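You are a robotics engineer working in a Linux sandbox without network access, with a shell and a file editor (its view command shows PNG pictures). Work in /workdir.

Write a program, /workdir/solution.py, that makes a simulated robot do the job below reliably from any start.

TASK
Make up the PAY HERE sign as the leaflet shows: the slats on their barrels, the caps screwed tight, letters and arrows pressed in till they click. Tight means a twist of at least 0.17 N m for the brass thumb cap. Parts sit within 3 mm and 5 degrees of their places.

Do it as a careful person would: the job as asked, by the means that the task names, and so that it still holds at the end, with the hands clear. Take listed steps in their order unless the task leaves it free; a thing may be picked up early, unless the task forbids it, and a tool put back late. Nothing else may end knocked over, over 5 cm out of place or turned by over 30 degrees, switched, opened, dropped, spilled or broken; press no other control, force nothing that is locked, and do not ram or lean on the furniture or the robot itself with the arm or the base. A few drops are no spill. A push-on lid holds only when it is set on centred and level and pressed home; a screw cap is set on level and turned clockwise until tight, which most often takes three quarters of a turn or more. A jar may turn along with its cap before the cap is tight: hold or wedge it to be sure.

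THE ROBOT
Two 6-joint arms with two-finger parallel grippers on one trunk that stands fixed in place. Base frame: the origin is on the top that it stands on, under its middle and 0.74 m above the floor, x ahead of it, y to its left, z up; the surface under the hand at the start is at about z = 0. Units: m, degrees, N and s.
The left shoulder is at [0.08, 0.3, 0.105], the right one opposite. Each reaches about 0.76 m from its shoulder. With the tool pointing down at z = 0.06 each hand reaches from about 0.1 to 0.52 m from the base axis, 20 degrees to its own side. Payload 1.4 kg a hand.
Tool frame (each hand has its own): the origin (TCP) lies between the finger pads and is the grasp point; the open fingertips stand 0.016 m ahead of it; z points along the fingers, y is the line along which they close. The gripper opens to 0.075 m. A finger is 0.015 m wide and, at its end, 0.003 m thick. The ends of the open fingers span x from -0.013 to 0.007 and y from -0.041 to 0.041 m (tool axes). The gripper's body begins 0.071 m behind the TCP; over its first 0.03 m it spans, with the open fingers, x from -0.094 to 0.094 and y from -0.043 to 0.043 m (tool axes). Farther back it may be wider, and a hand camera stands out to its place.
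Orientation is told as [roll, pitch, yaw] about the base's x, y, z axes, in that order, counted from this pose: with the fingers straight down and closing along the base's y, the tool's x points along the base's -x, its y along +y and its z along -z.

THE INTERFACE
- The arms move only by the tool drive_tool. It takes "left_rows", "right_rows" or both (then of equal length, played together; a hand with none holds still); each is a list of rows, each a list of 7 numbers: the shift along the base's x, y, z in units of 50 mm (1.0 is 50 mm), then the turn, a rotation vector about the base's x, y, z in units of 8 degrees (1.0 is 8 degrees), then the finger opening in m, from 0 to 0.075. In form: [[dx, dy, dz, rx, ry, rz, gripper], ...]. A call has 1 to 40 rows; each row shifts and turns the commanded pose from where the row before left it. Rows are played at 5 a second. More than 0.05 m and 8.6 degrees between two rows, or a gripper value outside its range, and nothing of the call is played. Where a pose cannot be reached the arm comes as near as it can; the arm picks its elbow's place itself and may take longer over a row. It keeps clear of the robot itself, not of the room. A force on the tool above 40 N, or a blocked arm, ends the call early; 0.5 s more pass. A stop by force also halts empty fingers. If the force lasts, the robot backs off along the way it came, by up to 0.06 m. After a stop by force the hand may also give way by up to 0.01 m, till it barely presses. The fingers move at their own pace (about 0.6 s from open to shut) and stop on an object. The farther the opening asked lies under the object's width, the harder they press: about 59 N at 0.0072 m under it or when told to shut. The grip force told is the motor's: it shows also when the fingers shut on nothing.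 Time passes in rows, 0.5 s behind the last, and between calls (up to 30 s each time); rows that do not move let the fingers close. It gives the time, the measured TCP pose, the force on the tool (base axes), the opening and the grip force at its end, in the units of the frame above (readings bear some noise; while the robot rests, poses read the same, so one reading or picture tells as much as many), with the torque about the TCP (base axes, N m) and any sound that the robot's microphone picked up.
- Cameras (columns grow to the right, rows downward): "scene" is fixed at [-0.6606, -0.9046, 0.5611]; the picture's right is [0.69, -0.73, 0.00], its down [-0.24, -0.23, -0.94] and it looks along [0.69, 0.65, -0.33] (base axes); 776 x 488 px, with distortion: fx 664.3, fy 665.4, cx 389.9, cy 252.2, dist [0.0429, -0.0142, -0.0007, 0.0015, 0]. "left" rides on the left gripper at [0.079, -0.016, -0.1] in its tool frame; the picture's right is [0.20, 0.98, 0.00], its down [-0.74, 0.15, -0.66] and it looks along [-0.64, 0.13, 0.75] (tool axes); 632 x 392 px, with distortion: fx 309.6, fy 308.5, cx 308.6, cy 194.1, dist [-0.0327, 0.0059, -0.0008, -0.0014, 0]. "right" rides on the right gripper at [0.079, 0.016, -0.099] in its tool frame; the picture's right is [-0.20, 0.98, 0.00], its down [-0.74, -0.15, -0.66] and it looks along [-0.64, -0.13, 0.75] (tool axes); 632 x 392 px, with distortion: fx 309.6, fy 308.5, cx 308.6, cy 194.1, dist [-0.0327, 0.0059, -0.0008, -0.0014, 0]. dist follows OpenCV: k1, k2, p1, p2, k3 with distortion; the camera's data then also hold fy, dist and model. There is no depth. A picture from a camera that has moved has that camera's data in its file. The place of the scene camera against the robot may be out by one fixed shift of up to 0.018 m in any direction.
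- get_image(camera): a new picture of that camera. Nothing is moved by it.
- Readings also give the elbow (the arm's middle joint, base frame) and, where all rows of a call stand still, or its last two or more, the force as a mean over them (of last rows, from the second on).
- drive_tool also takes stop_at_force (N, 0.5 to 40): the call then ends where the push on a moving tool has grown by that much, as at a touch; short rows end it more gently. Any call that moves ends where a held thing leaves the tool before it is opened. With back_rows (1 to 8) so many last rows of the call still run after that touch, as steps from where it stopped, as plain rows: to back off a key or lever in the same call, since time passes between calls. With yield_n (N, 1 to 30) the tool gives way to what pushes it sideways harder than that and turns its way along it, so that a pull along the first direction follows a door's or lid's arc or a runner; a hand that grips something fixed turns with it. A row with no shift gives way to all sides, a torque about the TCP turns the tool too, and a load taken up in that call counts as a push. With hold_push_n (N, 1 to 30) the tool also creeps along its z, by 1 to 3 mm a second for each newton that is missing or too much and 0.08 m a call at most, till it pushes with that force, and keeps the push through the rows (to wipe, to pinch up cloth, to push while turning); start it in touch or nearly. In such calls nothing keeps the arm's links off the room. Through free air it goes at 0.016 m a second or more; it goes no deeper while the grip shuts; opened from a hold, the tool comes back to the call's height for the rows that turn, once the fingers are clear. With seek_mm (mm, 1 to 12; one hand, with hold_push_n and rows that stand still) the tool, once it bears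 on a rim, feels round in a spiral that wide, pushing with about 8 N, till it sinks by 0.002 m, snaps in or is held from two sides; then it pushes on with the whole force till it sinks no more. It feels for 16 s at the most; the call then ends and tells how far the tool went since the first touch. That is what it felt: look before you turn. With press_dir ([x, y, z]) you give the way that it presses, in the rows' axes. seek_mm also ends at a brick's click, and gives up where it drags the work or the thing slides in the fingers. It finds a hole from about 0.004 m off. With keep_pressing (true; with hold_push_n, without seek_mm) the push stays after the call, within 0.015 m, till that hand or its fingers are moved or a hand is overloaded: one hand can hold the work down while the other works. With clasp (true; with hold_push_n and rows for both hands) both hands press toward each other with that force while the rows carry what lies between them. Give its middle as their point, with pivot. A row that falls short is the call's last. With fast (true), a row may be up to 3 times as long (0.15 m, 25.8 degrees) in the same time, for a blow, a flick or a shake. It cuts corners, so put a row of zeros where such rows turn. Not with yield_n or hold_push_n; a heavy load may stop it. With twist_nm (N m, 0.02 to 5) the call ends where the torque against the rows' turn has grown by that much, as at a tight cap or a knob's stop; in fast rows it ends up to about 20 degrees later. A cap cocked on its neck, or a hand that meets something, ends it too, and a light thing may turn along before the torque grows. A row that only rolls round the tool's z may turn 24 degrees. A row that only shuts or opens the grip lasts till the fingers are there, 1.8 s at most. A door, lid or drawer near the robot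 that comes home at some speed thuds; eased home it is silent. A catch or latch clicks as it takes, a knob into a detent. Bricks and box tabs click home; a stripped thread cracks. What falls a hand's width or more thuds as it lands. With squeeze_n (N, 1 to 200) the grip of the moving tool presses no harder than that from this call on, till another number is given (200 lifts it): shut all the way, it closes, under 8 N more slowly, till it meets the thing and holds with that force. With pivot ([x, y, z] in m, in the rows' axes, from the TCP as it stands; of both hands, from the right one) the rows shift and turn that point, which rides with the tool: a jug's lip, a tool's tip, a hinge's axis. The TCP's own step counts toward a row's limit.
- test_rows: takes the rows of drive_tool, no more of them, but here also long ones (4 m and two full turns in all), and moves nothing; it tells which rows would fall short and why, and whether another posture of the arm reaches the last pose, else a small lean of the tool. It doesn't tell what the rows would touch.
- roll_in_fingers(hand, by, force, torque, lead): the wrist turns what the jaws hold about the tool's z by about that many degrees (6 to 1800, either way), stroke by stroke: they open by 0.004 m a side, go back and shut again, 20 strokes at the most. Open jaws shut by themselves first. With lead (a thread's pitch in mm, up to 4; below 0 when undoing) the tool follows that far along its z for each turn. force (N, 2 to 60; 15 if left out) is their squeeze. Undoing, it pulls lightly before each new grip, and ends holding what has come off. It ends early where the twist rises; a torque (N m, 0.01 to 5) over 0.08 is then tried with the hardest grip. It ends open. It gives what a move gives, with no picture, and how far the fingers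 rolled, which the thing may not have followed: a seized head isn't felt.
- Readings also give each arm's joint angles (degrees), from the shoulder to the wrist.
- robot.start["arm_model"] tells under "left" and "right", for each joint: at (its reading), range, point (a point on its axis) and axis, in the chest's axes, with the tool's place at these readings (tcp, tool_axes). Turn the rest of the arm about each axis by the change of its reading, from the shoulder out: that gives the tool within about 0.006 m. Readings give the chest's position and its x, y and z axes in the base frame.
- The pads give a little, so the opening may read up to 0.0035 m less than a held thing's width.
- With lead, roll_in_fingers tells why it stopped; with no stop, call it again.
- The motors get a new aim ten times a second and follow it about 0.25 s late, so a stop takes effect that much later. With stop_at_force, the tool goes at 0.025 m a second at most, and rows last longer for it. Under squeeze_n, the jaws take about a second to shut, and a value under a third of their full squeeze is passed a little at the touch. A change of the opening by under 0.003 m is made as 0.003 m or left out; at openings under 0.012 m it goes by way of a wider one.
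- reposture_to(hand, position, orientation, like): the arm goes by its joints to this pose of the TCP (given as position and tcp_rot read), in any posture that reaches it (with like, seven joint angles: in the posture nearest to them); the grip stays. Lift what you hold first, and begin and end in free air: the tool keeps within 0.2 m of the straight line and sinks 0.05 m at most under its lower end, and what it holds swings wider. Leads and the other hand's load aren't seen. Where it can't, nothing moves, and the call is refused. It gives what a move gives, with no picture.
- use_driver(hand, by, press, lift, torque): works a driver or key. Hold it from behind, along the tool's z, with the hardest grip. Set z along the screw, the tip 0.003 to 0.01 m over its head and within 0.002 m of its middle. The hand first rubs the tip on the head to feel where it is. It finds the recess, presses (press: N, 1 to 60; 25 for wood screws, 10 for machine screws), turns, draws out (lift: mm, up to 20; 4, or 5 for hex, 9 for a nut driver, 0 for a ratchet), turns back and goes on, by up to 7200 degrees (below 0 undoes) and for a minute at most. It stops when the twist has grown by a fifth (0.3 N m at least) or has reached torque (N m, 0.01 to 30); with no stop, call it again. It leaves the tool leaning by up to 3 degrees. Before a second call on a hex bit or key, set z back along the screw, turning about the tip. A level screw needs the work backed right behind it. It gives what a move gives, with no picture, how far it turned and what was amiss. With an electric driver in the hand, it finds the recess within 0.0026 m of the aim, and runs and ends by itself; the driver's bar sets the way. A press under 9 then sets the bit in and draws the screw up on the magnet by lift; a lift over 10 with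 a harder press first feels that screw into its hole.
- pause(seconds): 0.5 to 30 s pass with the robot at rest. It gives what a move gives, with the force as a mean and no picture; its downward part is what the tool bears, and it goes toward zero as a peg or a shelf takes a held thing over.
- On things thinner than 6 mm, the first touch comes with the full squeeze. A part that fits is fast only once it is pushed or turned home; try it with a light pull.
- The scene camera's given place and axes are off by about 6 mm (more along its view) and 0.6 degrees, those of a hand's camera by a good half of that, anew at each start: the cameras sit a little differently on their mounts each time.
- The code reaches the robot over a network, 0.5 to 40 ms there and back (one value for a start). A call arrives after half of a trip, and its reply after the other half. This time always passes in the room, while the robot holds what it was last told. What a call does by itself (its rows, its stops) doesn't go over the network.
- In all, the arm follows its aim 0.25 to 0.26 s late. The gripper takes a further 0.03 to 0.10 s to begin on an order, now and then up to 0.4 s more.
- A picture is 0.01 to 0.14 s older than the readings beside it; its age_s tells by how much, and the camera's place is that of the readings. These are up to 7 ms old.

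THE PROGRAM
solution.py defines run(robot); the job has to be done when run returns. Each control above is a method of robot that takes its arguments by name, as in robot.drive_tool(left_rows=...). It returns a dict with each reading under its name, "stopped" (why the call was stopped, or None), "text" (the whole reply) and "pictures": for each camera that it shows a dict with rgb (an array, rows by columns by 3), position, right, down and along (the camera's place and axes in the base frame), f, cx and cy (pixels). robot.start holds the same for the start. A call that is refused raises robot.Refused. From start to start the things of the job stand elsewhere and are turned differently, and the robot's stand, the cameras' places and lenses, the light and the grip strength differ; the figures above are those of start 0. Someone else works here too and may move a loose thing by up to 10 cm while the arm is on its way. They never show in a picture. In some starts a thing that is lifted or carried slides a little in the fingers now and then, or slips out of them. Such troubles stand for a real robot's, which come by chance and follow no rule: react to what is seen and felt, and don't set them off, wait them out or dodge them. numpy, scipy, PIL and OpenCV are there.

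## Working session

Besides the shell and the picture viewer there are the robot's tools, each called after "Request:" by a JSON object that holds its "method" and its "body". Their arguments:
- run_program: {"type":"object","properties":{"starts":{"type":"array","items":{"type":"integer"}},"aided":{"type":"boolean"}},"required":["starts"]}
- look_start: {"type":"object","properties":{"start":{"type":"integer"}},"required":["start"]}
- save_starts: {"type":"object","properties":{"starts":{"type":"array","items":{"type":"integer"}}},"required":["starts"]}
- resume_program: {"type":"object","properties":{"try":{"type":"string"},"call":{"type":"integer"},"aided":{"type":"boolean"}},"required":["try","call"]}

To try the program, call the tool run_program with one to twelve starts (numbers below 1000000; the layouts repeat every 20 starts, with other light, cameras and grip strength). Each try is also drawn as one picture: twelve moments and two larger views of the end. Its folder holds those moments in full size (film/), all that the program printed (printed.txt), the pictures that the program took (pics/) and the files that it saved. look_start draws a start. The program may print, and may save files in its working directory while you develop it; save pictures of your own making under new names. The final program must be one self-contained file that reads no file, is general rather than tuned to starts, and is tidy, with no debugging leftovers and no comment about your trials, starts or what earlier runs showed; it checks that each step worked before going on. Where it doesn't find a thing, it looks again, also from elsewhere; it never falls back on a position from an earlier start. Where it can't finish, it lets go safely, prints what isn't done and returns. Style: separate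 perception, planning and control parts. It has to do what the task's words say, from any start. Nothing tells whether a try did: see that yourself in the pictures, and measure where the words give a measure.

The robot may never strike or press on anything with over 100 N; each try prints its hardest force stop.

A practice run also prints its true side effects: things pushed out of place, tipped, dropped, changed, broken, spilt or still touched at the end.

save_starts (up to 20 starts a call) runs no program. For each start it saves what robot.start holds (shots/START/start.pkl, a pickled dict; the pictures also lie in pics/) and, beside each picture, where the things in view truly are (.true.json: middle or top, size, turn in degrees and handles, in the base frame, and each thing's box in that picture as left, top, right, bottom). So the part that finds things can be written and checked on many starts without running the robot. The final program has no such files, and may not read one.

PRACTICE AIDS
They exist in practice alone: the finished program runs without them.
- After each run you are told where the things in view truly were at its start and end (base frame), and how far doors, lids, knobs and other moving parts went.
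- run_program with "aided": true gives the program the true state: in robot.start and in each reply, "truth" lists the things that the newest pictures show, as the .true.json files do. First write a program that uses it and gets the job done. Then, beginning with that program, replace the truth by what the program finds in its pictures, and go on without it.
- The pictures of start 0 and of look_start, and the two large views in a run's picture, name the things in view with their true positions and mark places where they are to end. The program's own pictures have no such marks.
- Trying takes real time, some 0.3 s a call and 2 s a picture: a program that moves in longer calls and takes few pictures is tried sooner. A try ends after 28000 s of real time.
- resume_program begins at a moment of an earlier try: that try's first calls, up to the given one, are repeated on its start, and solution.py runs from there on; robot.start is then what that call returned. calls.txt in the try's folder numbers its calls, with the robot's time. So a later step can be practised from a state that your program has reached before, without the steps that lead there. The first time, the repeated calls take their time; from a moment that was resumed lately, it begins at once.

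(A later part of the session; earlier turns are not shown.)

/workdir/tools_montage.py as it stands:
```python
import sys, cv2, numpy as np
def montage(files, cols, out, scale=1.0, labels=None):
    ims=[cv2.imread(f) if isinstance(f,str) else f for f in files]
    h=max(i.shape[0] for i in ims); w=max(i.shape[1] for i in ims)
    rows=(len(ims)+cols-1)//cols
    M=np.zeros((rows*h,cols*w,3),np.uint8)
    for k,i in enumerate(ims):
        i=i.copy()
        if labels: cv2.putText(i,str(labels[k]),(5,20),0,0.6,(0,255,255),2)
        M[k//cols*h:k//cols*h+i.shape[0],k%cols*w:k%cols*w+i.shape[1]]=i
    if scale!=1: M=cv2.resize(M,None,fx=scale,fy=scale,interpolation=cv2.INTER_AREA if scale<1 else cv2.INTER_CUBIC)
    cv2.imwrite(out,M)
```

```bash
cd /workdir && cat src/80_skills.py src/85_fitting.py src/90_job.py
```

```text
# =====================================================================
# Control: looking, travelling, taking and setting down
# =====================================================================

@dataclass(eq=False)
class Hold:
    """A part in the fingers, and the slot that it is meant for."""
    arm: Arm
    part: Part
    slot: Slot
    grasp: Grasp
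    inside: np.ndarray   # the part in the tool's axes
    anchor: np.ndarray   # the same, as it was when it last came to rest between the pads

    @property
    def pose(self):
        return self.arm.pose @ self.inside

    @property
    def gripped(self):
        return self.arm.opening > min(0.6 * self.grasp.width, 0.015)

    def tool_for(self, T):
        return T @ inv(self.inside)


class Handler:
    """Moves one arm at a time, with the other one parked."""

    def __init__(self, robot):
        self.world = World()
        self.planner = Planner(self.world)
        self.arms = {hand: Arm(robot, hand, self.world.estimator) for hand in HANDS}
        self.arm, self.hold = self.arms["left"], None

    # ----- travelling

    def use(self, hand):
        if hand != self.arm.hand:
            self.park()
            self.arm = self.arms[hand]
        return self.arm

    def park(self):
        if norm(self.arm.q - mirrored(self.arm.hand, PARKED)) > 5 * DEG:
            self.travel(mirrored(self.arm.hand, PARKED))

    def travel(self, goal, opening=None):
        """Goes through free air to a pose or to joint readings."""
        arm, hold = self.arm, self.hold
        q = goal if goal.ndim == 1 else inverse(arm.hand, arm.reading_for(goal))
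        load = apply(hold.inside, skin(hold.part.kind)) if hold else ()
        way = self.planner.route(arm.hand, arm.q, q, max(arm.opening, opening or 0), load)
        if arm.swing(*way, opening=opening) and np.abs(arm.q - q).max() > 6 * DEG:
            raise Setback("the way was blocked")

    def rise(self, height):
        arm = self.arm
        arm.go(raised(arm.pose, 0.015), self.planner.reachable_above(arm.hand, arm.pose, height, arm.opening), pace=0.008)

    # ----- looking

    def look(self):
        view = self.arm.picture()
        self.world.take_in(view, [apply(self.hold.inside, corners(self.hold.part.kind))] if self.hold else [])
        return view

    def survey(self):
        views = []
        for hand, arm in self.arms.items():
            arm.swing(mirrored(hand, PARKED), opening=0)
        for hand, arm in self.arms.items():
            for q in SURVEY:
                arm.swing(mirrored(hand, q))
                views.append(arm.picture())
            arm.swing(mirrored(hand, PARKED))
        self.world.set_out(views)

    def search(self):
        """Looks from one place after another while something is missing and may yet be found."""
        world, views = self.world, []
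        while world.missing() and (lookout := self.planner.next_lookout(self.arm.hand)):
            log('SEARCH', world.missing(), lookout[0], lookout[1] / DEG, 'doubt', world.doubt.sum())  #D
            self.use(lookout[0])
            self.travel(lookout[1], opening=0.01)
            views.append(self.look())
            for slat in world.astray & set(SLATS):
                world.find_slat(views[-1], slat)
            if "plate" in world.astray:
                world.find_plate(views)
            world.spot_parts(views[-1])

    def relocate(self, part):
        if not self.world.find_again(self.look(), part):
            raise Setback(f"the {part.kind} is not where it was")

    def feel(self):
        """Measures how the part sits in the fingers, and where the hand is."""
        hold = self.hold
        view = self.look()
        found = hold.gripped and in_fingers(view, hold.part.kind, hold.inside, hold.anchor, hold.grasp.square)
        if not found:
            raise Setback(f"the {hold.part.kind} does not sit in the fingers as it should")
        log('  feel', hold.part.kind, mm(difference(PAD_MIDDLE, found[0] @ inv(hold.inside) @ PAD_MIDDLE)), 'SLID' if found[1] else '', 'w', self.arm.opening * 1000)  #D
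        log_fit(view, hold.part.kind, inv(view.mount) @ found[0])  #D
        hold.inside, slid = found
        if slid:
            hold.anchor = hold.inside

    # ----- taking and setting down

    def pinch(self, part, slot, grasp):
        """Comes down round a part and shuts the fingers on it."""
        arm = self.arm
        self.travel(self.planner.reachable_above(arm.hand, part.pose @ grasp.offset, 0.05, grasp.opening), grasp.opening)
        self.relocate(part)
        arm.go(raised(part.pose @ grasp.offset, 0.019))
        self.relocate(part)
        goal = part.pose @ grasp.offset
        arm.settle(raised(goal, 0.016))
        arm.go(goal, pace=0.006)
        arm.settle(goal)
        log('  at grasp', mm(difference(goal, arm.pose)), 'F', arm.force)  #D
        if norm(difference(goal, arm.pose)[:3]) > 0.004:
            raise Setback(f"the fingers did not get round the {part.kind}")
        miss = difference(arm.pose, goal)[:3]
        arm.grip(0)
        log('  gripped', arm.opening * 1000, 'of', grasp.width * 1000, mm(difference(goal, arm.pose)), 'F', arm.force)  #D
        if not -0.005 < arm.opening - grasp.width < (0.003 if grasp.square else 0.01):
            raise Setback(f"the {part.kind} is not in the fingers")
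        inside = moved(inv(grasp.settled), miss * (1, 0, 1))
        self.world.remove(part)
        self.hold = Hold(arm, part, slot, grasp, inside, inside)

    def lift(self):
        self.arm.go(raised(self.arm.pose, LIFT), pace=0.008)
        self.feel()

    def release(self, T):
        """Lets go of the part, which should then have the pose T, and draws the hand back."""
        hold, self.hold = self.hold, None
        hold.part.pose, hold.part.quality = T, 0.9
        self.world.add(hold.part)
        self.arm.grip(hold.grasp.opening)
        self.rise(0.045 if hold.part.kind == "barrel" else 0.035)

    def set_down(self):
        """Puts the part where it can best be taken for its slot."""
        arm, hold, kind = self.arm, self.hold, self.hold.part.kind
        place = self.planner.resting_place(arm.hand, hold.part, replace(hold.grasp, offset=inv(hold.inside)), hold.slot)
        log('  set down at', mm(place))  #D
        self.travel(hold.tool_for(raised(place, LIFT)))
        with contextlib.suppress(Setback):
            self.feel()
        if not hold.gripped:
            raise Setback(f"the {kind} slipped out of the fingers")
        arm.go(hold.tool_for(raised(place, 0.004)), pace=0.006)
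        arm.settle(hold.tool_for(raised(place, 0.004)), 0.0015)
        arm.go(hold.tool_for(raised(place, -0.003)), pace=0.003, pushing=True)
        log('  down', mm(difference(place, hold.pose)), 'F', arm.force)  #D
        self.release(self.world.rests(kind, *hold.pose[:2, 3], yaw_of(hold.pose))[0])
        self.relocate(hold.part)

    def recover(self):
        """Gets the hand empty and into free air after a setback."""
        hold = self.hold
        if hold and not hold.gripped:
            self.world.mislay(hold.part, hold.pose[:3, 3])
            self.hold = None
        if not self.hold:
            self.arm.grip(max(self.arm.asked_opening, self.arm.opening + 0.012))
        self.rise(0.045)
        if self.hold:
            self.set_down()


# =====================================================================
# Control: fitting the parts
# =====================================================================

AIMS = np.vstack([(0, 0), (0, 0), circle(0.0015, 4), (0, 0), circle(0.0028, 6)])   # round the seat, try by try
TIGHT_TWIST = 0.17


class Fitter(Handler):
    def hover(self, aim, height):
        """Brings the part over its seat, by what the camera shows."""
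        arm, hold, world = self.arm, self.hold, self.world
        for _ in range(3):
            self.feel()
            if world.lost & set(world.sign()) and not world.seen & set(world.sign()):
                world.mislay(Part("plate", None), world.estimator.poses["plate"][:3, 3])
                raise Setback("the plate is not where it was")
            seat = world.place_of(hold.slot) @ flat(*aim, 0)
            if min(self.planner.slack(arm.hand, hold.tool_for(T)) for T in (seat, raised(seat, height))) < -1 * DEG:
                raise Setback(f"the {hold.part.kind} cannot be fitted with this grip")
            miss = difference(raised(seat, height), hold.pose)
            log('  hover', mm(miss))  #D
            if norm(miss[:2]) < 0.001 and abs(miss[2]) < 0.002 and norm(miss[3:]) < 1 * DEG:
                break
            arm.go(hold.tool_for(raised(seat, height)), pace=0.008)
            arm.settle(hold.tool_for(raised(seat, height)), 0.0007, 2)
        return seat

    def has_sunk(self):
        hold = self.hold
        if hold.part.kind in SLATS:   # a slat that rests on one stud swings in the fingers
            self.feel()
        log('  sunk?', mm(difference(raised(self.world.place_of(hold.slot), LEAD_IN[hold.part.kind]), hold.pose)), (self.world.heights_in(hold.slot, hold.pose) - LEAD_IN[hold.part.kind]) * 1000, 'F', self.arm.force)  #D
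        return self.world.heights_in(hold.slot, hold.pose).max() < LEAD_IN[hold.part.kind] - 0.0032

    def rub(self, middle, radius):
        """Rubs the part round in a small circle, turning it a little to and fro."""
        angles = np.linspace(0, 2 * np.pi, 11)
        sway = (0.8 if self.hold.part.kind in SLATS else 2.5) * DEG
        ring = [middle @ flat(radius * np.cos(a), radius * np.sin(a), 0, sway * np.sin(2.5 * a)) for a in angles]
        self.arm.go(*map(self.hold.tool_for, ring + [middle]), pushing=True)

    def engage(self):
        """Gets the part onto its studs, or its pegs into their holes."""
        arm, hold = self.arm, self.hold
        lead, wide = LEAD_IN[hold.part.kind], hold.part.kind in SLATS
        self.travel(hold.tool_for(raised(self.world.place_of(hold.slot), lead + 0.012)))
        for aim in AIMS:
            seat = self.hover(aim, lead + (0.005 if wide else 0.003))
            pushed = raised(seat, lead - (0.008 if wide else 0.006))
            arm.go(hold.tool_for(pushed), pace=0.003, hold=2, pushing=True)
            middle = moved(pushed, (seat - hold.pose)[:3, 3] * (1, 1, 0))
            for radius in (0.0025, 0.004, 0.0055):
                if self.has_sunk():
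                    return
                self.rub(middle, radius)
            if self.has_sunk():
                return
            arm.go(hold.tool_for(raised(seat, lead + 0.006)), pace=0.004)
        raise Setback(f"the {hold.part.kind} does not go into its place")

    def lower(self):
        """Slides a barrel or a slat down its studs."""
        hold = self.hold
        seat = self.world.place_of(hold.slot)
        self.arm.go(hold.tool_for(raised(seat, -0.004)), pace=0.004, hold=2, pushing=True, stop_at_force=12)
        log('  lowered', mm(difference(seat, hold.pose)), 'F', self.arm.force)  #D
        self.release(seat)
        self.relocate(hold.part)

    def press_home(self):
        """Presses a letter in till it clicks, or is found to be fast."""
        arm, hold = self.arm, self.hold
        for force in (18, 28):
            if not arm.clicked:
                arm.press(force, rows=14)
                log('  pressed', force, mm(difference(self.world.place_of(hold.slot), hold.pose)), 'F', arm.force, arm.clicked)  #D
        if not arm.clicked:
            arm.go(hold.tool_for(raised(self.world.place_of(hold.slot), 0.008)), pace=0.003, pushing=True)
            self.feel()
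            log('  pulled', mm(difference(self.world.place_of(hold.slot), hold.pose)), 'F', arm.force)  #D
            if self.world.heights_in(hold.slot, hold.pose).max() > 0.0025:
                raise Setback(f"the {hold.part.kind} did not click in")
        self.release(self.world.place_of(hold.slot))
        self.world.fill(hold.slot, hold.part)

    def turn_cap(self, start, end, height, **options):
        """Turns the hand about the cap's stud, from one angle to another."""
        hold = self.hold
        seat = raised(self.world.place_of(hold.slot), height)
        angles = np.linspace(start, end, int(abs(end - start) / (6.5 * DEG)) + 2)[1:]
        return self.arm.go(*(hold.tool_for(seat @ pose(rz(angle))) for angle in angles), **options)

    def cap_angle(self, least, most):
        middle = (least + most) / 2
        return middle + wrap(yaw_of(inv(self.world.place_of(self.hold.slot)) @ self.hold.pose) - middle)

    def tighten(self, angle, least, idle):
        """Turns on in small steps till the twist is well over what is asked; idle is what a loose cap reads."""
        twists = []
        while len(twists) < 8 and angle > least - 4 * DEG:
            self.turn_cap(angle, angle - 4 * DEG, -0.004, hold=2, pushing=True)
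            angle -= 4 * DEG
            twists.append(self.arm.moment[2] - idle)
            log('    twist', angle / DEG, self.cap_angle(angle, angle) / DEG, self.arm.moment * 100, 'F', self.arm.force)  #D
            if len(twists) > 1 and min(twists[-2:]) > TIGHT_TWIST + 0.1:
                return True
        return len(twists) == 8 and np.median(twists[-4:]) > TIGHT_TWIST + 0.04

    def regrip(self, start, end, height):
        """Lets go of the cap, turns the hand back and takes the cap again; tells how high it stands."""
        arm, hold = self.arm, self.hold
        arm.grip(hold.grasp.opening)
        hold.inside = hold.anchor = inv(hold.grasp.offset)
        self.turn_cap(start, end, height + 0.001)
        hold.part.pose = raised(self.world.place_of(hold.slot), height) @ pose(rz(end))
        self.relocate(hold.part)
        height = (height + self.world.heights_in(hold.slot, hold.part.pose)[0]) / 2
        arm.settle(hold.tool_for(raised(self.world.place_of(hold.slot), height) @ pose(rz(end))), 0.001)
        arm.grip(0)
        if not hold.gripped:
            raise Setback("the cap is not in the fingers")
        return height

    def screw(self):
        """Screws a cap down stroke by stroke, and tightens it."""
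        arm, hold, world = self.arm, self.hold, self.world
        least, most = self.planner.stroke(arm.hand, world.place_of(hold.slot), hold.grasp)
        height, idle = min(THREAD_LENGTH, world.heights_in(hold.slot, hold.pose)[0] + 0.002), [0.0]
        log('  stroke', least / DEG, most / DEG)  #D
        for stroke in range(int(2200 * DEG / (most - least)) + 3):
            start = self.cap_angle(least, most)
            stopped = self.turn_cap(start, least, height - 0.0025, hold=2, pushing=True, twist_nm=0.2)
            angle = self.cap_angle(least, most)
            height = max(0.0, height - THREAD_PITCH * (start - angle) / (2 * np.pi))
            log('  turned', (start - angle) / DEG, 'height', height * 1000, mm(difference(world.place_of(hold.slot), hold.pose))[:5], 'M', arm.moment * 100, 'F', arm.force)  #D
            if stopped or stroke == 0:
                self.feel()
                seen = world.heights_in(hold.slot, hold.pose)[0]
                log('  seen', seen * 1000)  #D
                if stroke == 0 and seen > THREAD_LENGTH + 0.0012:
                    raise Setback("the cap did not take the thread")
                if stopped and seen < 0.002 and self.tighten(angle, least, max(0.0, np.median(idle))):
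                    self.release(world.place_of(hold.slot))
                    world.fill(hold.slot, hold.part)
                    return
            else:
                idle.append(arm.moment[2])
            height = self.regrip(self.cap_angle(least, most), most, height)
        raise Setback("the cap does not get tight")

    def mount(self, seat):
        """Fits the part in the fingers, so that it ends in the pose seat."""
        hold, world = self.hold, self.world
        inside = world.sits_in(hold.slot, hold.pose)
        if inside and hold.part.kind in BRASS + ("H",):
            seat = seat @ pose(rz(yaw_of(inv(seat) @ hold.pose)))
        hold.slot.offset = hold.slot.offset @ pose(rz(yaw_of(inv(world.place_of(hold.slot)) @ seat)))
        self.arm.clicked = False
        if not inside:
            self.lift()
            self.engage()
        world.estimator.loosen(world.sign(), spread(0.7, 0, 0, 0.2))
        {"cap": self.screw, **dict.fromkeys(LETTERS, self.press_home)}.get(hold.part.kind, self.lower)()


# =====================================================================
# The job
# =====================================================================

TRIPS_PER_STEP = 24


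class SignMaker(Fitter):
    def note_seated(self, slots):
        """Barrels and slats need nothing more than to lie in their places."""
        world = self.world
        for slot, part in itertools.product(slots, world.stock()):
            if (slot.kind == part.kind and slot.kind in SLATS + ("barrel",) and not slot.done
                    and world.sits_in(slot, part.pose) and world.heights_in(slot, part.pose).max() < 0.003):
                world.fill(slot, part)

    def carry_out(self, part, slot, carry):
        tried = part.pose @ carry.grasp.offset
        try:
            self.use(carry.hand)
            self.pinch(part, slot, carry.grasp)
            if carry.final:
                tried = carry.goal @ carry.grasp.offset
                self.mount(carry.goal)
            else:
                with contextlib.suppress(Setback):
                    self.lift()
                self.set_down()
        except Setback:
            if not self.hold or self.hold.gripped:
                self.planner.failures.append((carry.hand, tried))
            raise

    def complete(self, slots):
        """Fills the slots of one step, and tells whether that worked."""
        troubled, looked_again = False, False
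        for _ in range(TRIPS_PER_STEP):
            try:
                if troubled:
                    self.recover()
                    troubled = False
                self.search()
                if "plate" not in self.world.astray:
                    self.note_seated(slots)
                open_slots = [slot for slot in slots if not slot.done]
                if not open_slots:
                    return True
                plan = "plate" not in self.world.astray and self.planner.next_carry(open_slots)
                if plan:
                    log('PLAN', plan[0].kind, mm(plan[0].pose)[:3], 'slot', self.world.slots.index(plan[1]), plan[2].hand, 'cost', plan[2].cost, 'final' if plan[2].final else 'STAGED', 'tilt', plan[2].grasp.tilt / DEG, 'w', plan[2].grasp.width * 1000, '' if plan[2].grasp.square else 'ROUGH')  #D
                    self.carry_out(*plan)
                elif looked_again:
                    break
                else:
                    self.world.doubt[:], looked_again = 1, True
            except Setback as setback:
                log('SETBACK', setback)  #D
                troubled = True
        return False

    def make_sign(self):
        self.survey()
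        log('FOUND', [(p.kind, round(p.quality, 2)) for p in self.world.loose])  #D
        for slots in self.world.steps:
            checkpoint(self, str(self.world.steps.index(slots)))  #D
            if not self.complete(slots):
                break

    def withdraw(self):
        """Leaves both hands empty and clear of the work."""
        for action in [self.recover] * 2 * bool(self.hold) + [self.park]:
            with contextlib.suppress(Setback):
                action()


def run(robot):
    robot = begin(robot)  #D
    maker = SignMaker(robot)
    maker.make_sign()
    maker.withdraw()
    undone = [slot.kind for slot in maker.world.slots if not slot.done]
    print("Not fitted: " + ", ".join(undone) if undone else "The sign is made up.")
    log('END', undone)  #D
```

```bash
cd /workdir && cat build.py dev/tail_rec.py dev/tail_log.py dev/sm.py dev/lg.sh dev/showc.py dev/rec.py; ls runs | tail -20
```

```text
import glob,sys,re
src=''.join(open(f).read() for f in sorted(glob.glob('/workdir/src/[0-9]*.py')))
open('/workdir/dev/sol.py','w').write(src+open('/workdir/dev/tail_rec.py').read()+open('/workdir/dev/tail_log.py').read())
if len(sys.argv)>1 and sys.argv[1]=='final':
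    open('/workdir/solution.py','w').write(''.join(l for l in src.splitlines(True) if not l.rstrip().endswith('#D')).rstrip()+'\n')

import pickle as _pickle
class _Recorder:
    def __init__(self, robot):
        self._robot, self.start, self.Refused = robot, robot.start, robot.Refused
        self._file = open('rec.pkl', 'wb'); self._count = 0; self._t = 0
        self._save('start', {}, robot.start)
    def _save(self, name, kwargs, reply):
        slim = dict(reply)
        slim['pictures'] = {c: {**{k: v for k, v in p.items() if k != 'rgb'},
                                'png': cv2.imencode('.png', np.ascontiguousarray(p['rgb']), [cv2.IMWRITE_PNG_COMPRESSION, 1])[1]}
                            for c, p in (reply.get('pictures') or {}).items()}
        _pickle.dump((name, kwargs, slim), self._file); self._file.flush()
    def __getattr__(self, name):
        def call(**kwargs):
            reply = getattr(self._robot, name)(**kwargs)
            self._count += 1; self._t = reply.get('t', getattr(self, '_t', 0))
            self._save(name, kwargs, reply)
            return reply
        return call

np.set_printoptions(precision=1, suppress=True, linewidth=200)
_LOG = {'file': None, 'robot': None}
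def said(r):
    keep=[l for l in r['text'].splitlines() if not l.startswith(('t:','left_','right_','chest','stops so','left joints','right joints','truth'))]
    return ' | '.join(keep)+(' STOP '+str(r['stopped']) if r['stopped'] else '')
def log(*a):
    r = _LOG['robot']
    print(f'c{getattr(r, "_count", 0)} t{getattr(r, "_t", 0):.0f}', *[f'{x:.2f}' if isinstance(x, float) else x for x in a], file=_LOG['file'], flush=True)
def mm(T):
    if T is None: return None
    v = difference(np.eye(4), T) if np.ndim(T) == 2 else np.asarray(T)
    return np.r_[v[:3] * 1000, v[3:] / DEG]
def log_fit(view, kind, X):
    if _LOG.get('fits'):
        import pickle
        pickle.dump((getattr(_LOG['robot'], '_count', 0), kind, X), _LOG['fits']); _LOG['fits'].flush()
def begin(robot):
    robot = _Recorder(robot); _LOG.update(file=open('log.txt', 'w'), robot=robot, fits=open('fits.pkl', 'wb')); cv2.setNumThreads(1)
    return robot
def checkpoint(worker, name):
    log('STEP', name)
"""sm.py NNN [starts]: one line of trips and setbacks per start"""
import sys,glob,re,itertools
for d in sorted(glob.glob(f'/workdir/runs/{sys.argv[1]}_start*'),key=lambda d:int(d.split('start')[-1])):
    if len(sys.argv)>2 and d.split('start')[-1] not in sys.argv[2:]: continue
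    out=[]
    for l in open(d+'/log.txt'):
        w=l.split()
        if len(w)<3: continue
        if w[2]=='PLAN': out.append((w[3]+('>' if 'STAGED' in l else ''),w[0]))
        elif w[2]=='SETBACK': out.append(('!'+'_'.join(x for x in w[3:] if x not in('the','in','it','as','does','is','should','of'))[:26],w[0]))
        elif w[2]=='SEARCH': out.append(('s',w[0]))
        elif 'STOP' in l and 'torque' not in l and 'left the tool' not in l and 'on nothing' not in l: out.append(('#stop',w[0]))
        elif 'out of reach' in l: out.append(('#reach',w[0]))
        elif 'SLID' in l: out.append(('~',w[0]))
    txt=[]
    for k,g in itertools.groupby(out,key=lambda x:x[0]):
        g=list(g); txt.append(k+(f'*{len(g)}' if len(g)>1 else '')+(f'@{g[0][1][1:]}' if k[0] in '!#~' else ''))
    print(d.split('/')[-1],' '.join(txt)[:int(__import__('os').environ.get('W',600))])
#!/bin/bash
# lg.sh run from to [grep -v pattern]
awk -v a=$2 -v b=$3 '{c=substr($1,2)+0} c>=a&&c<=b' /workdir/runs/$1/log.txt | grep -v -E "${4:-XXXX}" | sed -E 's/ +/ /g; s/\[ /[/g; s/ t[0-9]+ / /' | cut -c1-${W:-150}
"""showc.py cols scale crop run:call run:call ... -> tmp/a.png ; crop=1 shows the finger region only; fits of that call are overlaid when crop<0"""
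import sys,cv2,numpy as np,pickle
sys.path.insert(0,'/workdir')
from tools_montage import montage
from rec import *
from sol import *
cols,scale,crop=int(sys.argv[1]),float(sys.argv[2]),int(sys.argv[3]); want={}
items=[]
for a in sys.argv[4:]:
    run,cs=a.split(':')
    for c in cs.split(','): items.append((run,int(c)))
got={}
for run in {r for r,_ in items}:
    cs={c for r,c in items if r==run}
    for i,(n,k,r) in enumerate(records(run,False)):
        if i in cs:
            if n!='get_image': print('no picture',run,i); continue
            got[run,i]=(k['camera'],r['pictures'][k['camera']])
def fits(run,c):
    f=open(path(run)+'/fits.pkl','rb')
    while True:
        try: x=pickle.load(f)
        except Exception: return
        if x[0]==c: yield x[1:]
ims=[];labels=[]
for it in items:
    if it not in got: continue
    h,p=got[it]; p['rgb']=cv2.imdecode(p['png'],1); im=cv2.resize(p['rgb'][...,::-1],None,fx=scale,fy=scale,interpolation=cv2.INTER_CUBIC)
    if crop<0:
        v=View(h,p,0.02)
        for kind,X in fits(*it):
            for u in v.project(apply(X,model_edges(kind,inv(X)[:3,3]).points)):
                if np.all(np.abs(u)<2000): cv2.circle(im,tuple(np.round((u+.5)*scale-.5).astype(int)),0 if scale<2.5 else 1,(255,0,255),-1)
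    if abs(crop)==1: im=im[int(90*scale):int(250*scale),int(215*scale):int(405*scale)]
    ims.append(np.ascontiguousarray(im[::-1,::-1])); labels.append(f'{it[0][-2:]} c{it[1]}')
montage(ims,cols,'/workdir/tmp/a.png',labels=labels,scale=1)
import pickle,cv2,glob,numpy as np
def path(run):
    return sorted(glob.glob(f'/workdir/runs/{run}'))[-1] if '*' in run else f'/workdir/runs/{run}'
def records(run,pictures=True):
    f=open(path(run)+'/rec.pkl','rb')
    while True:
        try: name,kw,reply=pickle.load(f)
        except Exception: return
        if pictures:
            for p in reply['pictures'].values(): p['rgb']=cv2.imdecode(p['png'],1)
        yield name,kw,reply
class Done(BaseException): pass
class Replay:
    class Refused(Exception): pass
    def __init__(s,run):
        s.it=records(run); s.start=next(s.it)[2]; s._count=0
    def __getattr__(s,name):
        def call(**k):
            try: n,kw,r=next(s.it)
            except StopIteration: raise Done('end of record')
            s._count+=1
            if n!=name or k.get('camera')!=kw.get('camera'): raise Done(f'call {s._count}: {name} but recorded {n}')
            return r
        return call
011_start11
011_start12
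011_start13
011_start14
011_start15
011_start16
011_start17
011_start18
011_start19
012_start0
012_start1
012_start2
012_start3
012_start4
012_start5
012_start6
012_start7
012_start8
012_start9
sol_009.py
```

```bash
cd /workdir && W=1500 python3 dev/sm.py 012
```

```text
012_start0 barrel*4 oak walnut> walnut cap !cap_not_where_was*2@282 s cap !cap_not_where_was*2@322 s*14 cap !plate_not_where_was@395 s*56 cap !plate_not_where_was@561 s*23
012_start1 barrel*2 barrel> barrel barrel> !barrel_not_where_was@147 barrel> barrel oak ~@210 walnut ~@243 #stop@244 walnut cap !cap_not_sit_fingers@282 #stop@291 !cap_not_where_was@293 s*31 cap !plate_not_where_was@377 s*57
012_start2 barrel*2 !barrel_not_where_was@82 s barrel*2 barrel> barrel oak walnut cap*2 !cap_not_where_was*2@360 s*2 cap !plate_not_where_was@388 #stop*2@393 !cap_not_where_was@397 s*69
012_start3 barrel*3 !plate_not_where_was@115 s barrel*2 oak walnut> walnut cap*2 !cap_not_where_was*2@362 s cap !cap_not_where_was*2@387 s*2 cap !cap_not_where_was*2@415 s cap !cap_not_where_was*2@443 s cap ~@468 !plate_not_where_was@470 #stop*3@474 !cap_not_where_was@479 s*66 cap !plate_not_where_was@642 #stop*3@646 !cap_not_where_was@652 s*29 cap !plate_not_where_was@730 #stop*3@734 !cap_not_where_was@740 s*27
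012_start4 barrel*3 !barrel_not_where_was@110 #reach@112 s #reach@113 !way_was_blocked@113 #reach@115 s #reach@116 !way_was_blocked@116 #reach@118 s*2 barrel barrel> barrel oak walnut #stop@247 cap*2 cap> cap !cap_not_where_was*2@476 s cap !cap_not_where_was@491 s cap !cap_not_where_was@499 s*2 cap !cap_not_where_was@507 s*21 cap !cap_not_where_was*2@587 s*3 cap !cap_not_where_was*2@616 s*29 cap !cap_not_where_was@696 s*2 cap !plate_not_where_was@713 #stop*3@717 !cap_not_where_was@722 s*29 cap !cap_not_where_was@793 s*12 cap !plate_not_where_was@833 #stop@838 !cap_not_where_was@842 s*26 #reach@899 !way_was_blocked@899 s*42
012_start5 barrel*2 #stop@98 barrel !part_slipped_out_fingers@112 s barrel barrel> barrel !barrel_not_where_was@165 barrel oak ~@206 walnut*2 !walnut_not_where_was@240 s*66
012_start6 barrel*3 #stop@123 barrel walnut !part_slipped_out_fingers@166 s walnut oak ~@215 cap !cap_not_where_was*2@268 cap !cap_not_where_was*2@298 s*2 cap !cap_not_where_was*2@330 s cap !plate_not_where_was@360 s*71
012_start7 barrel !plate_not_where_was@68 s*2 barrel #stop@109 barrel*2 barrel> barrel oak walnut !fingers_did_not_get_round_@249 walnut> walnut #stop@300 walnut cap !cap_not_where_was*2@359 s cap !cap_not_where_was*2@400 s*2 cap !cap_not_where_was*2@429 s cap !cap_not_where_was*2@456 s cap ~@482 cap !cap_not_where_was*2@530 s*11 cap !cap_not_where_was*2@581 s*28 cap !cap_not_where_was@657 s*2 cap !cap_not_where_was*2@679 s*2 cap !plate_not_where_was@705 ~@708 #stop*2@710 !cap_not_where_was@714 s*71
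012_start8 barrel*2 #stop@97 barrel #stop@127 barrel #stop@172 oak ~@190 walnut> walnut*2 cap*2 !cap_not_where_was*2@365 s cap !cap_not_where_was*2@394 s*33 cap #stop*2@507 !plate_not_where_was@550 s*56
012_start9 barrel #stop@74 barrel !plate_not_where_was@92 s*2 barrel barrel> barrel barrel> barrel #stop@231 oak !oak_not_where_was@236 walnut #stop@263 oak !fingers_did_not_get_round_@277 oak !fingers_did_not_get_round_@288 oak !fingers_did_not_get_round_@299 oak> !fingers_did_not_get_round_@311 oak> !fingers_did_not_get_round_@324 #stop@325 oak !fingers_did_not_get_round_@335 oak> !fingers_did_not_get_round_@348 oak> oak cap !cap_not_where_was*2@447 s cap !cap_not_where_was*2@483 s*34 cap*2 !cap_not_where_was*2@663 s*24 cap cap> cap*2 !cap_not_where_was@877 s cap !cap_not_where_was@883 s cap !cap_not_where_was@889 s cap !cap_not_where_was@897 s cap Y A arrow*2 P E R E H ~@1183
```

```bash
cd /workdir && dev/lg.sh 012_start0 255 300; echo; dev/lg.sh 012_start0 380 398 SEARCH
```

```text
c255 track oak (1.0, 0.35, 60) sur 3
c255 in_fingers walnut (0.93, 3) None None
c255 feel walnut [-0. -0. 0.1 -0.1 -0.1 -0. ] w 55.50
c255 sunk? [-1.3 0.1 -3.8 0.2 0.6 0.2] [-2.4 -5.2] F [-0.7 0.5 -1.6]
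c257 track oak (1.0, 0.34, 57) sur 3
c257 in_fingers walnut (0.95, 2) None None
c257 feel walnut [0.1 0.1 -0.2 -0.1 0.1 0.1] w 55.50
c257 sunk? [-0.4 0.7 -5. 0.2 0.2 0.2] [-4.5 -5.5] F [-2. -0.4 -1. ]
c258 lowered [-0.5 1.1 -0.5 0.4 0.3 0.1] F [1.3 1.3 0.2]
c261 track oak (1.0, 0.33, 53) sur 1
c261 track walnut (0.98, 0.57, 101) sur 0
c261 track plate (0.8, 0.17, 28) sur 8
c261 STEP 2
c261 PLAN cap [291. -410.4 14.4] slot 9 right cost 0.10 final tilt 0.00 w 25.00 
c263 measured cap (0.85, 1.0, 12) [0.5 2.8 -0.1 -0.7 -1.3 -13.6]
c265 measured cap (0.85, 1.0, 6) [0.4 -0.4 -0.5 -0.3 -0.2 7.1]
c267 at grasp [0.2 -0.4 0. 0. -0. -0. ] F [0.7 -0.3 0.9]
c268 gripped 23.80 of 25.00 [0.6 -0.2 0.1 0. -0. 0.3] F [0.2 0.8 -0.1]
c270 in_fingers cap (1.0, 4) None None
c270 feel cap [0.2 -0.4 0.3 0.1 0.3 0. ] w 23.80
c272 track oak (1.0, 0.17, 27) sur 2
c272 track plate (1.0, 0.26, 47) sur 3
c272 in_fingers cap (1.0, 13) None None
c272 feel cap [0.2 0.1 -0.2 0.3 -0.5 0. ] w 23.80
c272 hover [-0.2 -1. 12.2 0.5 -0.8 0.1]
c276 track plate (0.95, 0.25, 42) sur 3
c276 in_fingers cap (0.96, 10) None None
c276 feel cap [0. 0.1 0. -0.5 -0.5 -0. ] w 23.80
c276 hover [-0.5 0.1 -0.9 0.4 0.5 -0. ]
c277 sunk? [0.3 -0.1 -3.4 0. 0.1 -0.1] [-3.4] F [0.7 0. 2.7]
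c277 stroke -168.00 73.00
c278 turned 167.76 height 4.42 [0.1 -0.4 3.8 -0.2 -0. ] M [3. -9. -1.] F [1.2 -1.4 1.9]
c279 track plate (0.74, 0.21, 31) sur 19
c279 in_fingers cap (1.0, 2) None None
c279 feel cap [-0. -0.2 0.1 -0. 0.4 -0. ] w 23.80
c279 seen 4.64
c282 track oak (1.0, 0.57, 108) sur 3
c282 track walnut (0.96, 0.35, 46) sur 7
c282 track plate (0.63, 0.2, 22) sur 57
c282 measured cap (0.5, 0.89, 2) [-0.1 0.7 -0.9 0.7 0.8 -0.1]
c282 SETBACK the cap is not where it was
c283 set down at [290. -240. 14.5 -0. -0. -150. ]
c283 route right spare -0.48
c285 track plate (0.67, 0.26, 34) sur 14
c285 in_fingers cap (0.21, 1) (0.38, 7) [10.3 -0.7 3.3 0.6 10.3 -0.4]
c288 down [-0.5 -0.2 -1.5 -0.1 0.2 0.1] F [1.9 -0.7 1. ]
c291 track plate (0.65, 0.26, 34) sur 12
c291 measured cap (0.0, 1.0, 0) [4.6 2.6 -0. -0. 0. -0. ]
c291 SETBACK the cap is not where it was
c293 SEARCH {'cap'} right [60. -14. 114. 80. -35. -110.] doubt 677.92
c295 track oak (1.0, 0.75, 120) sur 16
c295 track walnut (0.98, 0.78, 138) sur 10
c295 track plate (1.0, 0.55, 110) sur 15
c295 PLAN cap [284.4 -182.9 64.3] slot 9 right cost 0.16 final tilt 0.00 w 25.00 
c297 track oak (1.0, 0.28, 44) sur 2
c297 track plate (0.58, 0.24, 28) sur 26
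c297 measured cap (0.9, 0.87, 2) [0.8 -1.5 0.7 -0.3 0.9 -1. ]
c299 track oak (1.0, 0.29, 48) sur 5
c299 track walnut (0.92, 0.14, 24) sur 16
c299 track plate (0.47, 0.23, 21) sur 11
c299 measured cap (0.8, 0.89, 6) [-0.3 0.1 0.6 1.1 -1.5 1.6]

c380 track oak (1.0, 0.36, 55) sur 9
c380 track walnut (1.0, 0.2, 35) sur 6
c380 track plate (1.0, 0.15, 26) sur 24
c380 in_fingers cap (0.83, 24) (0.8, 9) [-1.1 -0.3 2. 0.3 -4.9 0. ]
c380 feel cap [-0.2 -0. 0.2 0. -0.2 -0. ] w 23.80
c380 hover [0.5 -0.8 5.7 0.2 0.9 0.2]
c384 track oak (1.0, 0.34, 52) sur 17
c384 track walnut (1.0, 0.19, 33) sur 6
c384 track plate (1.0, 0.14, 25) sur 27
c384 in_fingers cap (0.87, 13) (0.78, 6) [-1.4 -0.4 2.3 0.3 -6. 0.1]
c384 feel cap [1.6 -0. -1.5 0. 0.1 0. ] w 23.80
c384 hover [0.6 1.1 6.8 0.2 0.5 0. ]
c388 sunk? [2.1 1.7 2.6 0.9 -0.3 -0.2] [2.6] F [-4.5 1.7 36.7]
c389 sunk? [1.8 1.7 2.4 1.7 -0.8 -0.1] [2.4] F [-6.3 1.5 35.4]
c390 sunk? [1.7 1.9 2.1 2. -0.7 0.4] [2.1] F [-7.5 1.7 36.3]
c391 sunk? [2. 2.1 1.8 2.1 -0.5 -0.2] [1.8] F [-6.5 1.2 36.7]
c393 in_fingers cap (0.64, 38) (0.67, 3) [-0.1 -0.1 -3.8 -0.1 -4.4 -0. ]
c393 feel cap [-2.1 -0.4 -1.4 0.2 -0.1 0. ] w 23.80
c393 hover [-0.9 -1.2 1.5 1.3 -0.1 -0.2]
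c395 track oak (0.15, 0.32, 7) sur 8
c395 track walnut (0.63, 0.17, 19) sur 31
c395 in_fingers cap (0.64, 26) (0.64, 11) [-6.6 -0.6 -6.1 -0.7 7.7 0.3]
c395 feel cap [-0.6 -0.3 0.4 0.1 0.6 0. ] w 23.80
c395 SETBACK the plate is not where it was
c396 set down at [250. -300. 14.5 0. 0. 60. ]
c398 in_fingers cap (1.0, 23) None None
c398 feel cap [0. 0.8 -0.1 0. -0.3 -0. ] w 23.50
```

```bash
cd /workdir/dev && python3 showc.py 2 1.3 -2 012_start0:279,282,299,384,393,395 && cd .. && dev/lg.sh 012_start0 300 380 'SEARCH|track|in_fingers' | head -70
```

```text
c303 at grasp [0.1 -0.2 -0.3 -0.3 -0.1 0.1] F [-0.9 0. 0.3]
c304 gripped 23.50 of 25.00 [0.3 0.8 0.1 -0.5 0.1 0.1] F [-0.4 0.1 1.5]
c304 stroke -33.00 208.00
c305 turned 32.55 height 2.95 [0.1 -1.3 0.9 -0.1 0.1] M [-3. 7. 4.] F [0.4 -0.6 1.6]
c306 feel cap [-0.8 -0.7 -1.3 0.2 0.1 0. ] w 23.50
c306 seen 2.50
c309 measured cap (0.64, 0.89, 12) [-0. -0.3 0.5 -0.5 -1.8 2.5]
c313 turned 239.74 height 2.03 [0.4 -0.1 1.7 0.1 0.3] M [-7. 3. 2.] F [1.2 -0.8 1.4]
c316 measured cap (0.66, 0.89, 0) [0.5 -0.3 0.2 -0.1 -0.3 -0.1]
c319 turned 240.86 height 1.53 [0. -1.1 1.1 0.2 0.2] M [-2. -16. 4.] F [0.4 -0.6 1.7]
c322 measured cap (0.55, 0.89, 3) [0.4 -0.4 0.4 0.4 0.3 2.2]
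c322 SETBACK the cap is not where it was
c323 set down at [290. -240. 14.5 0. 0. -30. ]
c327 down [1.1 0.1 -2.9 0.2 -0.2 -0.5] F [-0.4 -1.1 0.6]
c330 measured cap (0.0, 1.0, 0) [-5.1 3. -0. 0. -0. -0. ]
c330 SETBACK the cap is not where it was
c362 PLAN cap [246.2 -431.5 14.6] slot 9 right cost 0.10 final tilt 0.00 w 25.00 
c364 measured cap (0.89, 1.0, 2) [0.5 0.3 -0. 0.2 0.2 -10.1]
c366 measured cap (0.83, 1.0, 3) [0.2 -0.1 -0.2 -0.3 -0.7 -1.5]
c371 at grasp [0.8 -0.4 0.8 0. 0.1 0.1] F [0.6 -0.8 -0.6]
c372 gripped 23.80 of 25.00 [0.7 -0.3 0.2 -0.1 0.1 -0.1] F [1.2 -1.1 0.5]
c374 feel cap [-0.3 -0.4 0.5 0.1 -0.3 0. ] w 23.80
c374 route right spare -0.07
c376 feel cap [-0.2 -0.2 0.1 -0.3 -0.3 0. ] w 23.80
c376 hover [0.2 1. 10.9 -1.2 -0.7 -0.2]
c380 feel cap [-0.2 -0. 0.2 0. -0.2 -0. ] w 23.80
c380 hover [0.5 -0.8 5.7 0.2 0.9 0.2]
```

View /workdir/tmp/a.png

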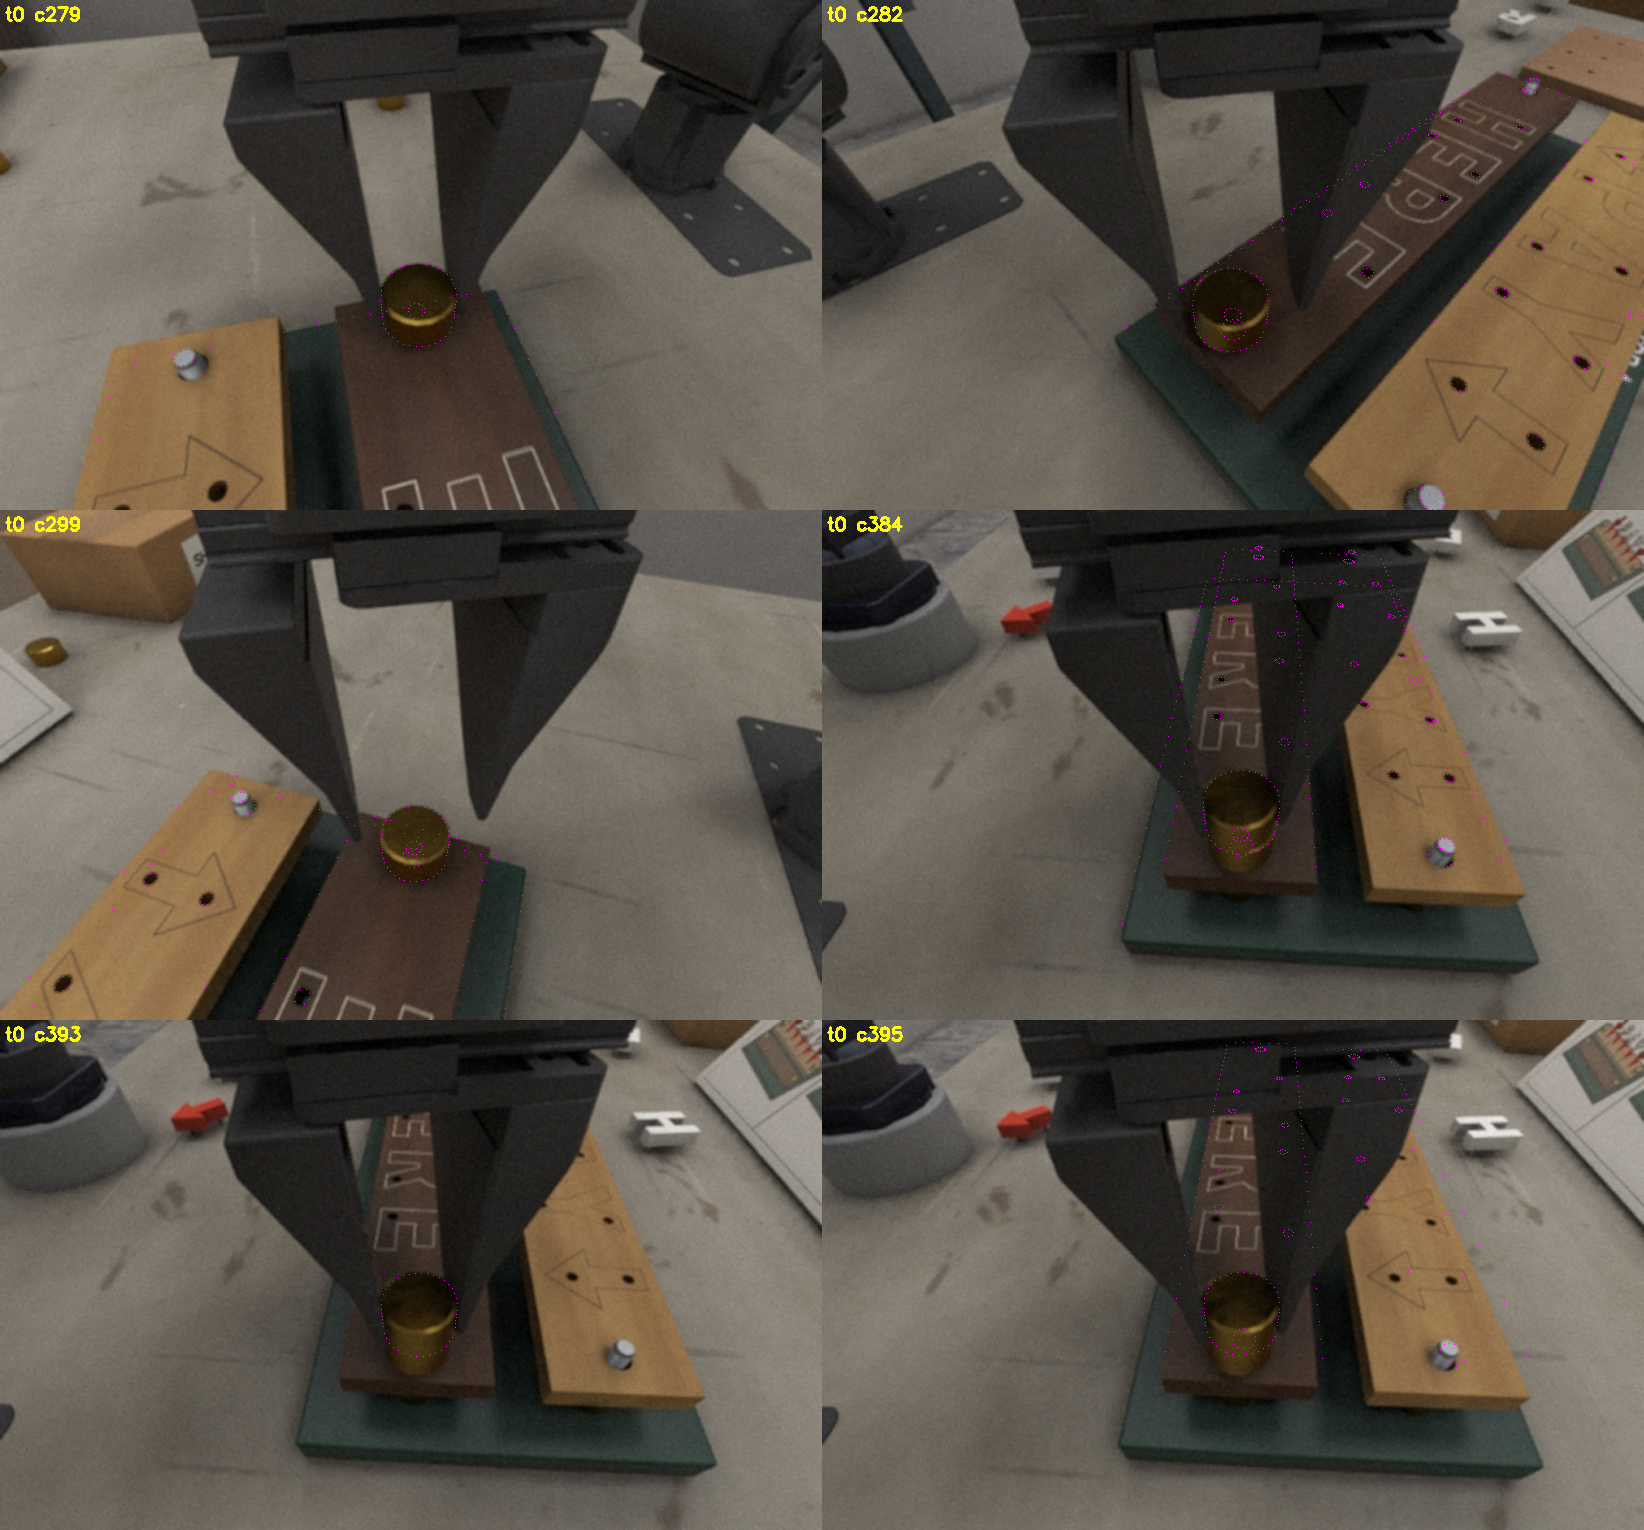

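```bash
cd /workdir && dev/lg.sh 012_start3 104 116 in_fingers; echo; dev/lg.sh 012_start7 58 69 in_fingers; echo; dev/lg.sh 012_start9 80 93 in_fingers
```

```text
c104 measured barrel (0.84, 1.0, 14) [0.2 0.5 0.2 0. 0.1 -18.4]
c106 at grasp [0.4 -0.3 -0.2 0.2 0. 0.1] F [-1.1 2.2 -0.3]
c107 gripped 17.60 of 20.00 [0.4 -0.2 1.1 0.1 0. 0.1] F [-1.8 1.8 0.1]
c109 feel barrel [0.1 -0.2 0.2 -0.3 0.1 0. ] w 17.60
c111 track oak (1.0, 0.8, 121) sur 9
c111 track walnut (0.95, 0.34, 55) sur 20
c111 track plate (0.63, 0.33, 29) sur 27
c111 feel barrel [-0.1 -0. 0.1 0.1 0.1 0. ] w 17.60
c111 hover [-2.5 0.4 12.2 0.1 0.4 -0. ]
c115 track oak (1.0, 0.81, 138) sur 2
c115 track walnut (0.98, 0.3, 51) sur 19
c115 track plate (0.37, 0.25, 13) sur 9
c115 feel barrel [-0.2 -0. 0.3 0.1 0. 0. ] w 17.60
c115 SETBACK the plate is not where it was
c116 set down at [390. -260. 20. 0. 0. 60.]

c61 at grasp [-0. -0.2 -0.7 -0. -0.1 -0.2] F [-0.3 -0.5 0.1]
c62 gripped 17.70 of 20.00 [0.9 0.1 -0.8 -0.3 0.3 -0.2] F [-0.6 0.6 1.7]
c64 feel barrel [-0.9 -0.1 1.2 -0.5 0.8 0. ] w 17.70
c66 track oak (0.19, 0.42, 16) sur 11
c66 track walnut (1.0, 0.16, 29) sur 23
c66 track plate (0.57, 0.63, 64) sur 25
c66 feel barrel [-0.3 0. 0.5 0.5 -0.2 -0. ] w 17.70
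c66 hover [-0.2 0.7 14.2 0.4 -0.3 -1.1]
c68 track oak (0.27, 0.39, 21) sur 26
c68 track walnut (1.0, 0.16, 29) sur 14
c68 track plate (0.35, 0.52, 33) sur 8
c68 feel barrel [-0.1 -0.1 0.2 -0.4 -0.2 0. ] w 17.70
c68 SETBACK the plate is not where it was
c69 set down at [170. -20. 20. 0. 0. 0.]

c81 track oak (0.9, 0.15, 26) sur 7
c81 track walnut (0.97, 0.39, 68) sur 10
c81 track plate (0.94, 0.33, 61) sur 51
c81 measured barrel (0.84, 1.0, 18) [-0.2 -0.5 0.5 -0.5 -0. -11.2]
c87 at grasp [0.2 0.3 0.4 -0.2 0.2 -0. ] F [-0.3 -0.9 0.1]
c88 gripped 18.10 of 20.00 [-0.9 -0.2 0.8 -0.1 -0.2 -0. ] F [-0.5 0.3 0.1]
c90 track walnut (1.0, 0.42, 75) sur 5
c90 track plate (1.0, 0.23, 47) sur 25
c90 feel barrel [0.4 -0.2 -0. -0.2 0.6 0. ] w 18.10
c92 track oak (1.0, 0.27, 52) sur 15
c92 track walnut (0.99, 0.49, 69) sur 5
c92 track plate (0.66, 0.46, 42) sur 54
c92 feel barrel [-0.2 -0. 0.3 0.3 -0. -0. ] w 18.10
c92 SETBACK the plate is not where it was
c93 set down at [270. -100. 20. 0. 0. 180.]
```

```bash
cd /workdir/dev && python3 showc.py 3 0.85 -2 012_start3:111,115 012_start7:66,68 012_start9:88,92
```

```text
no picture 012_start9 88
```

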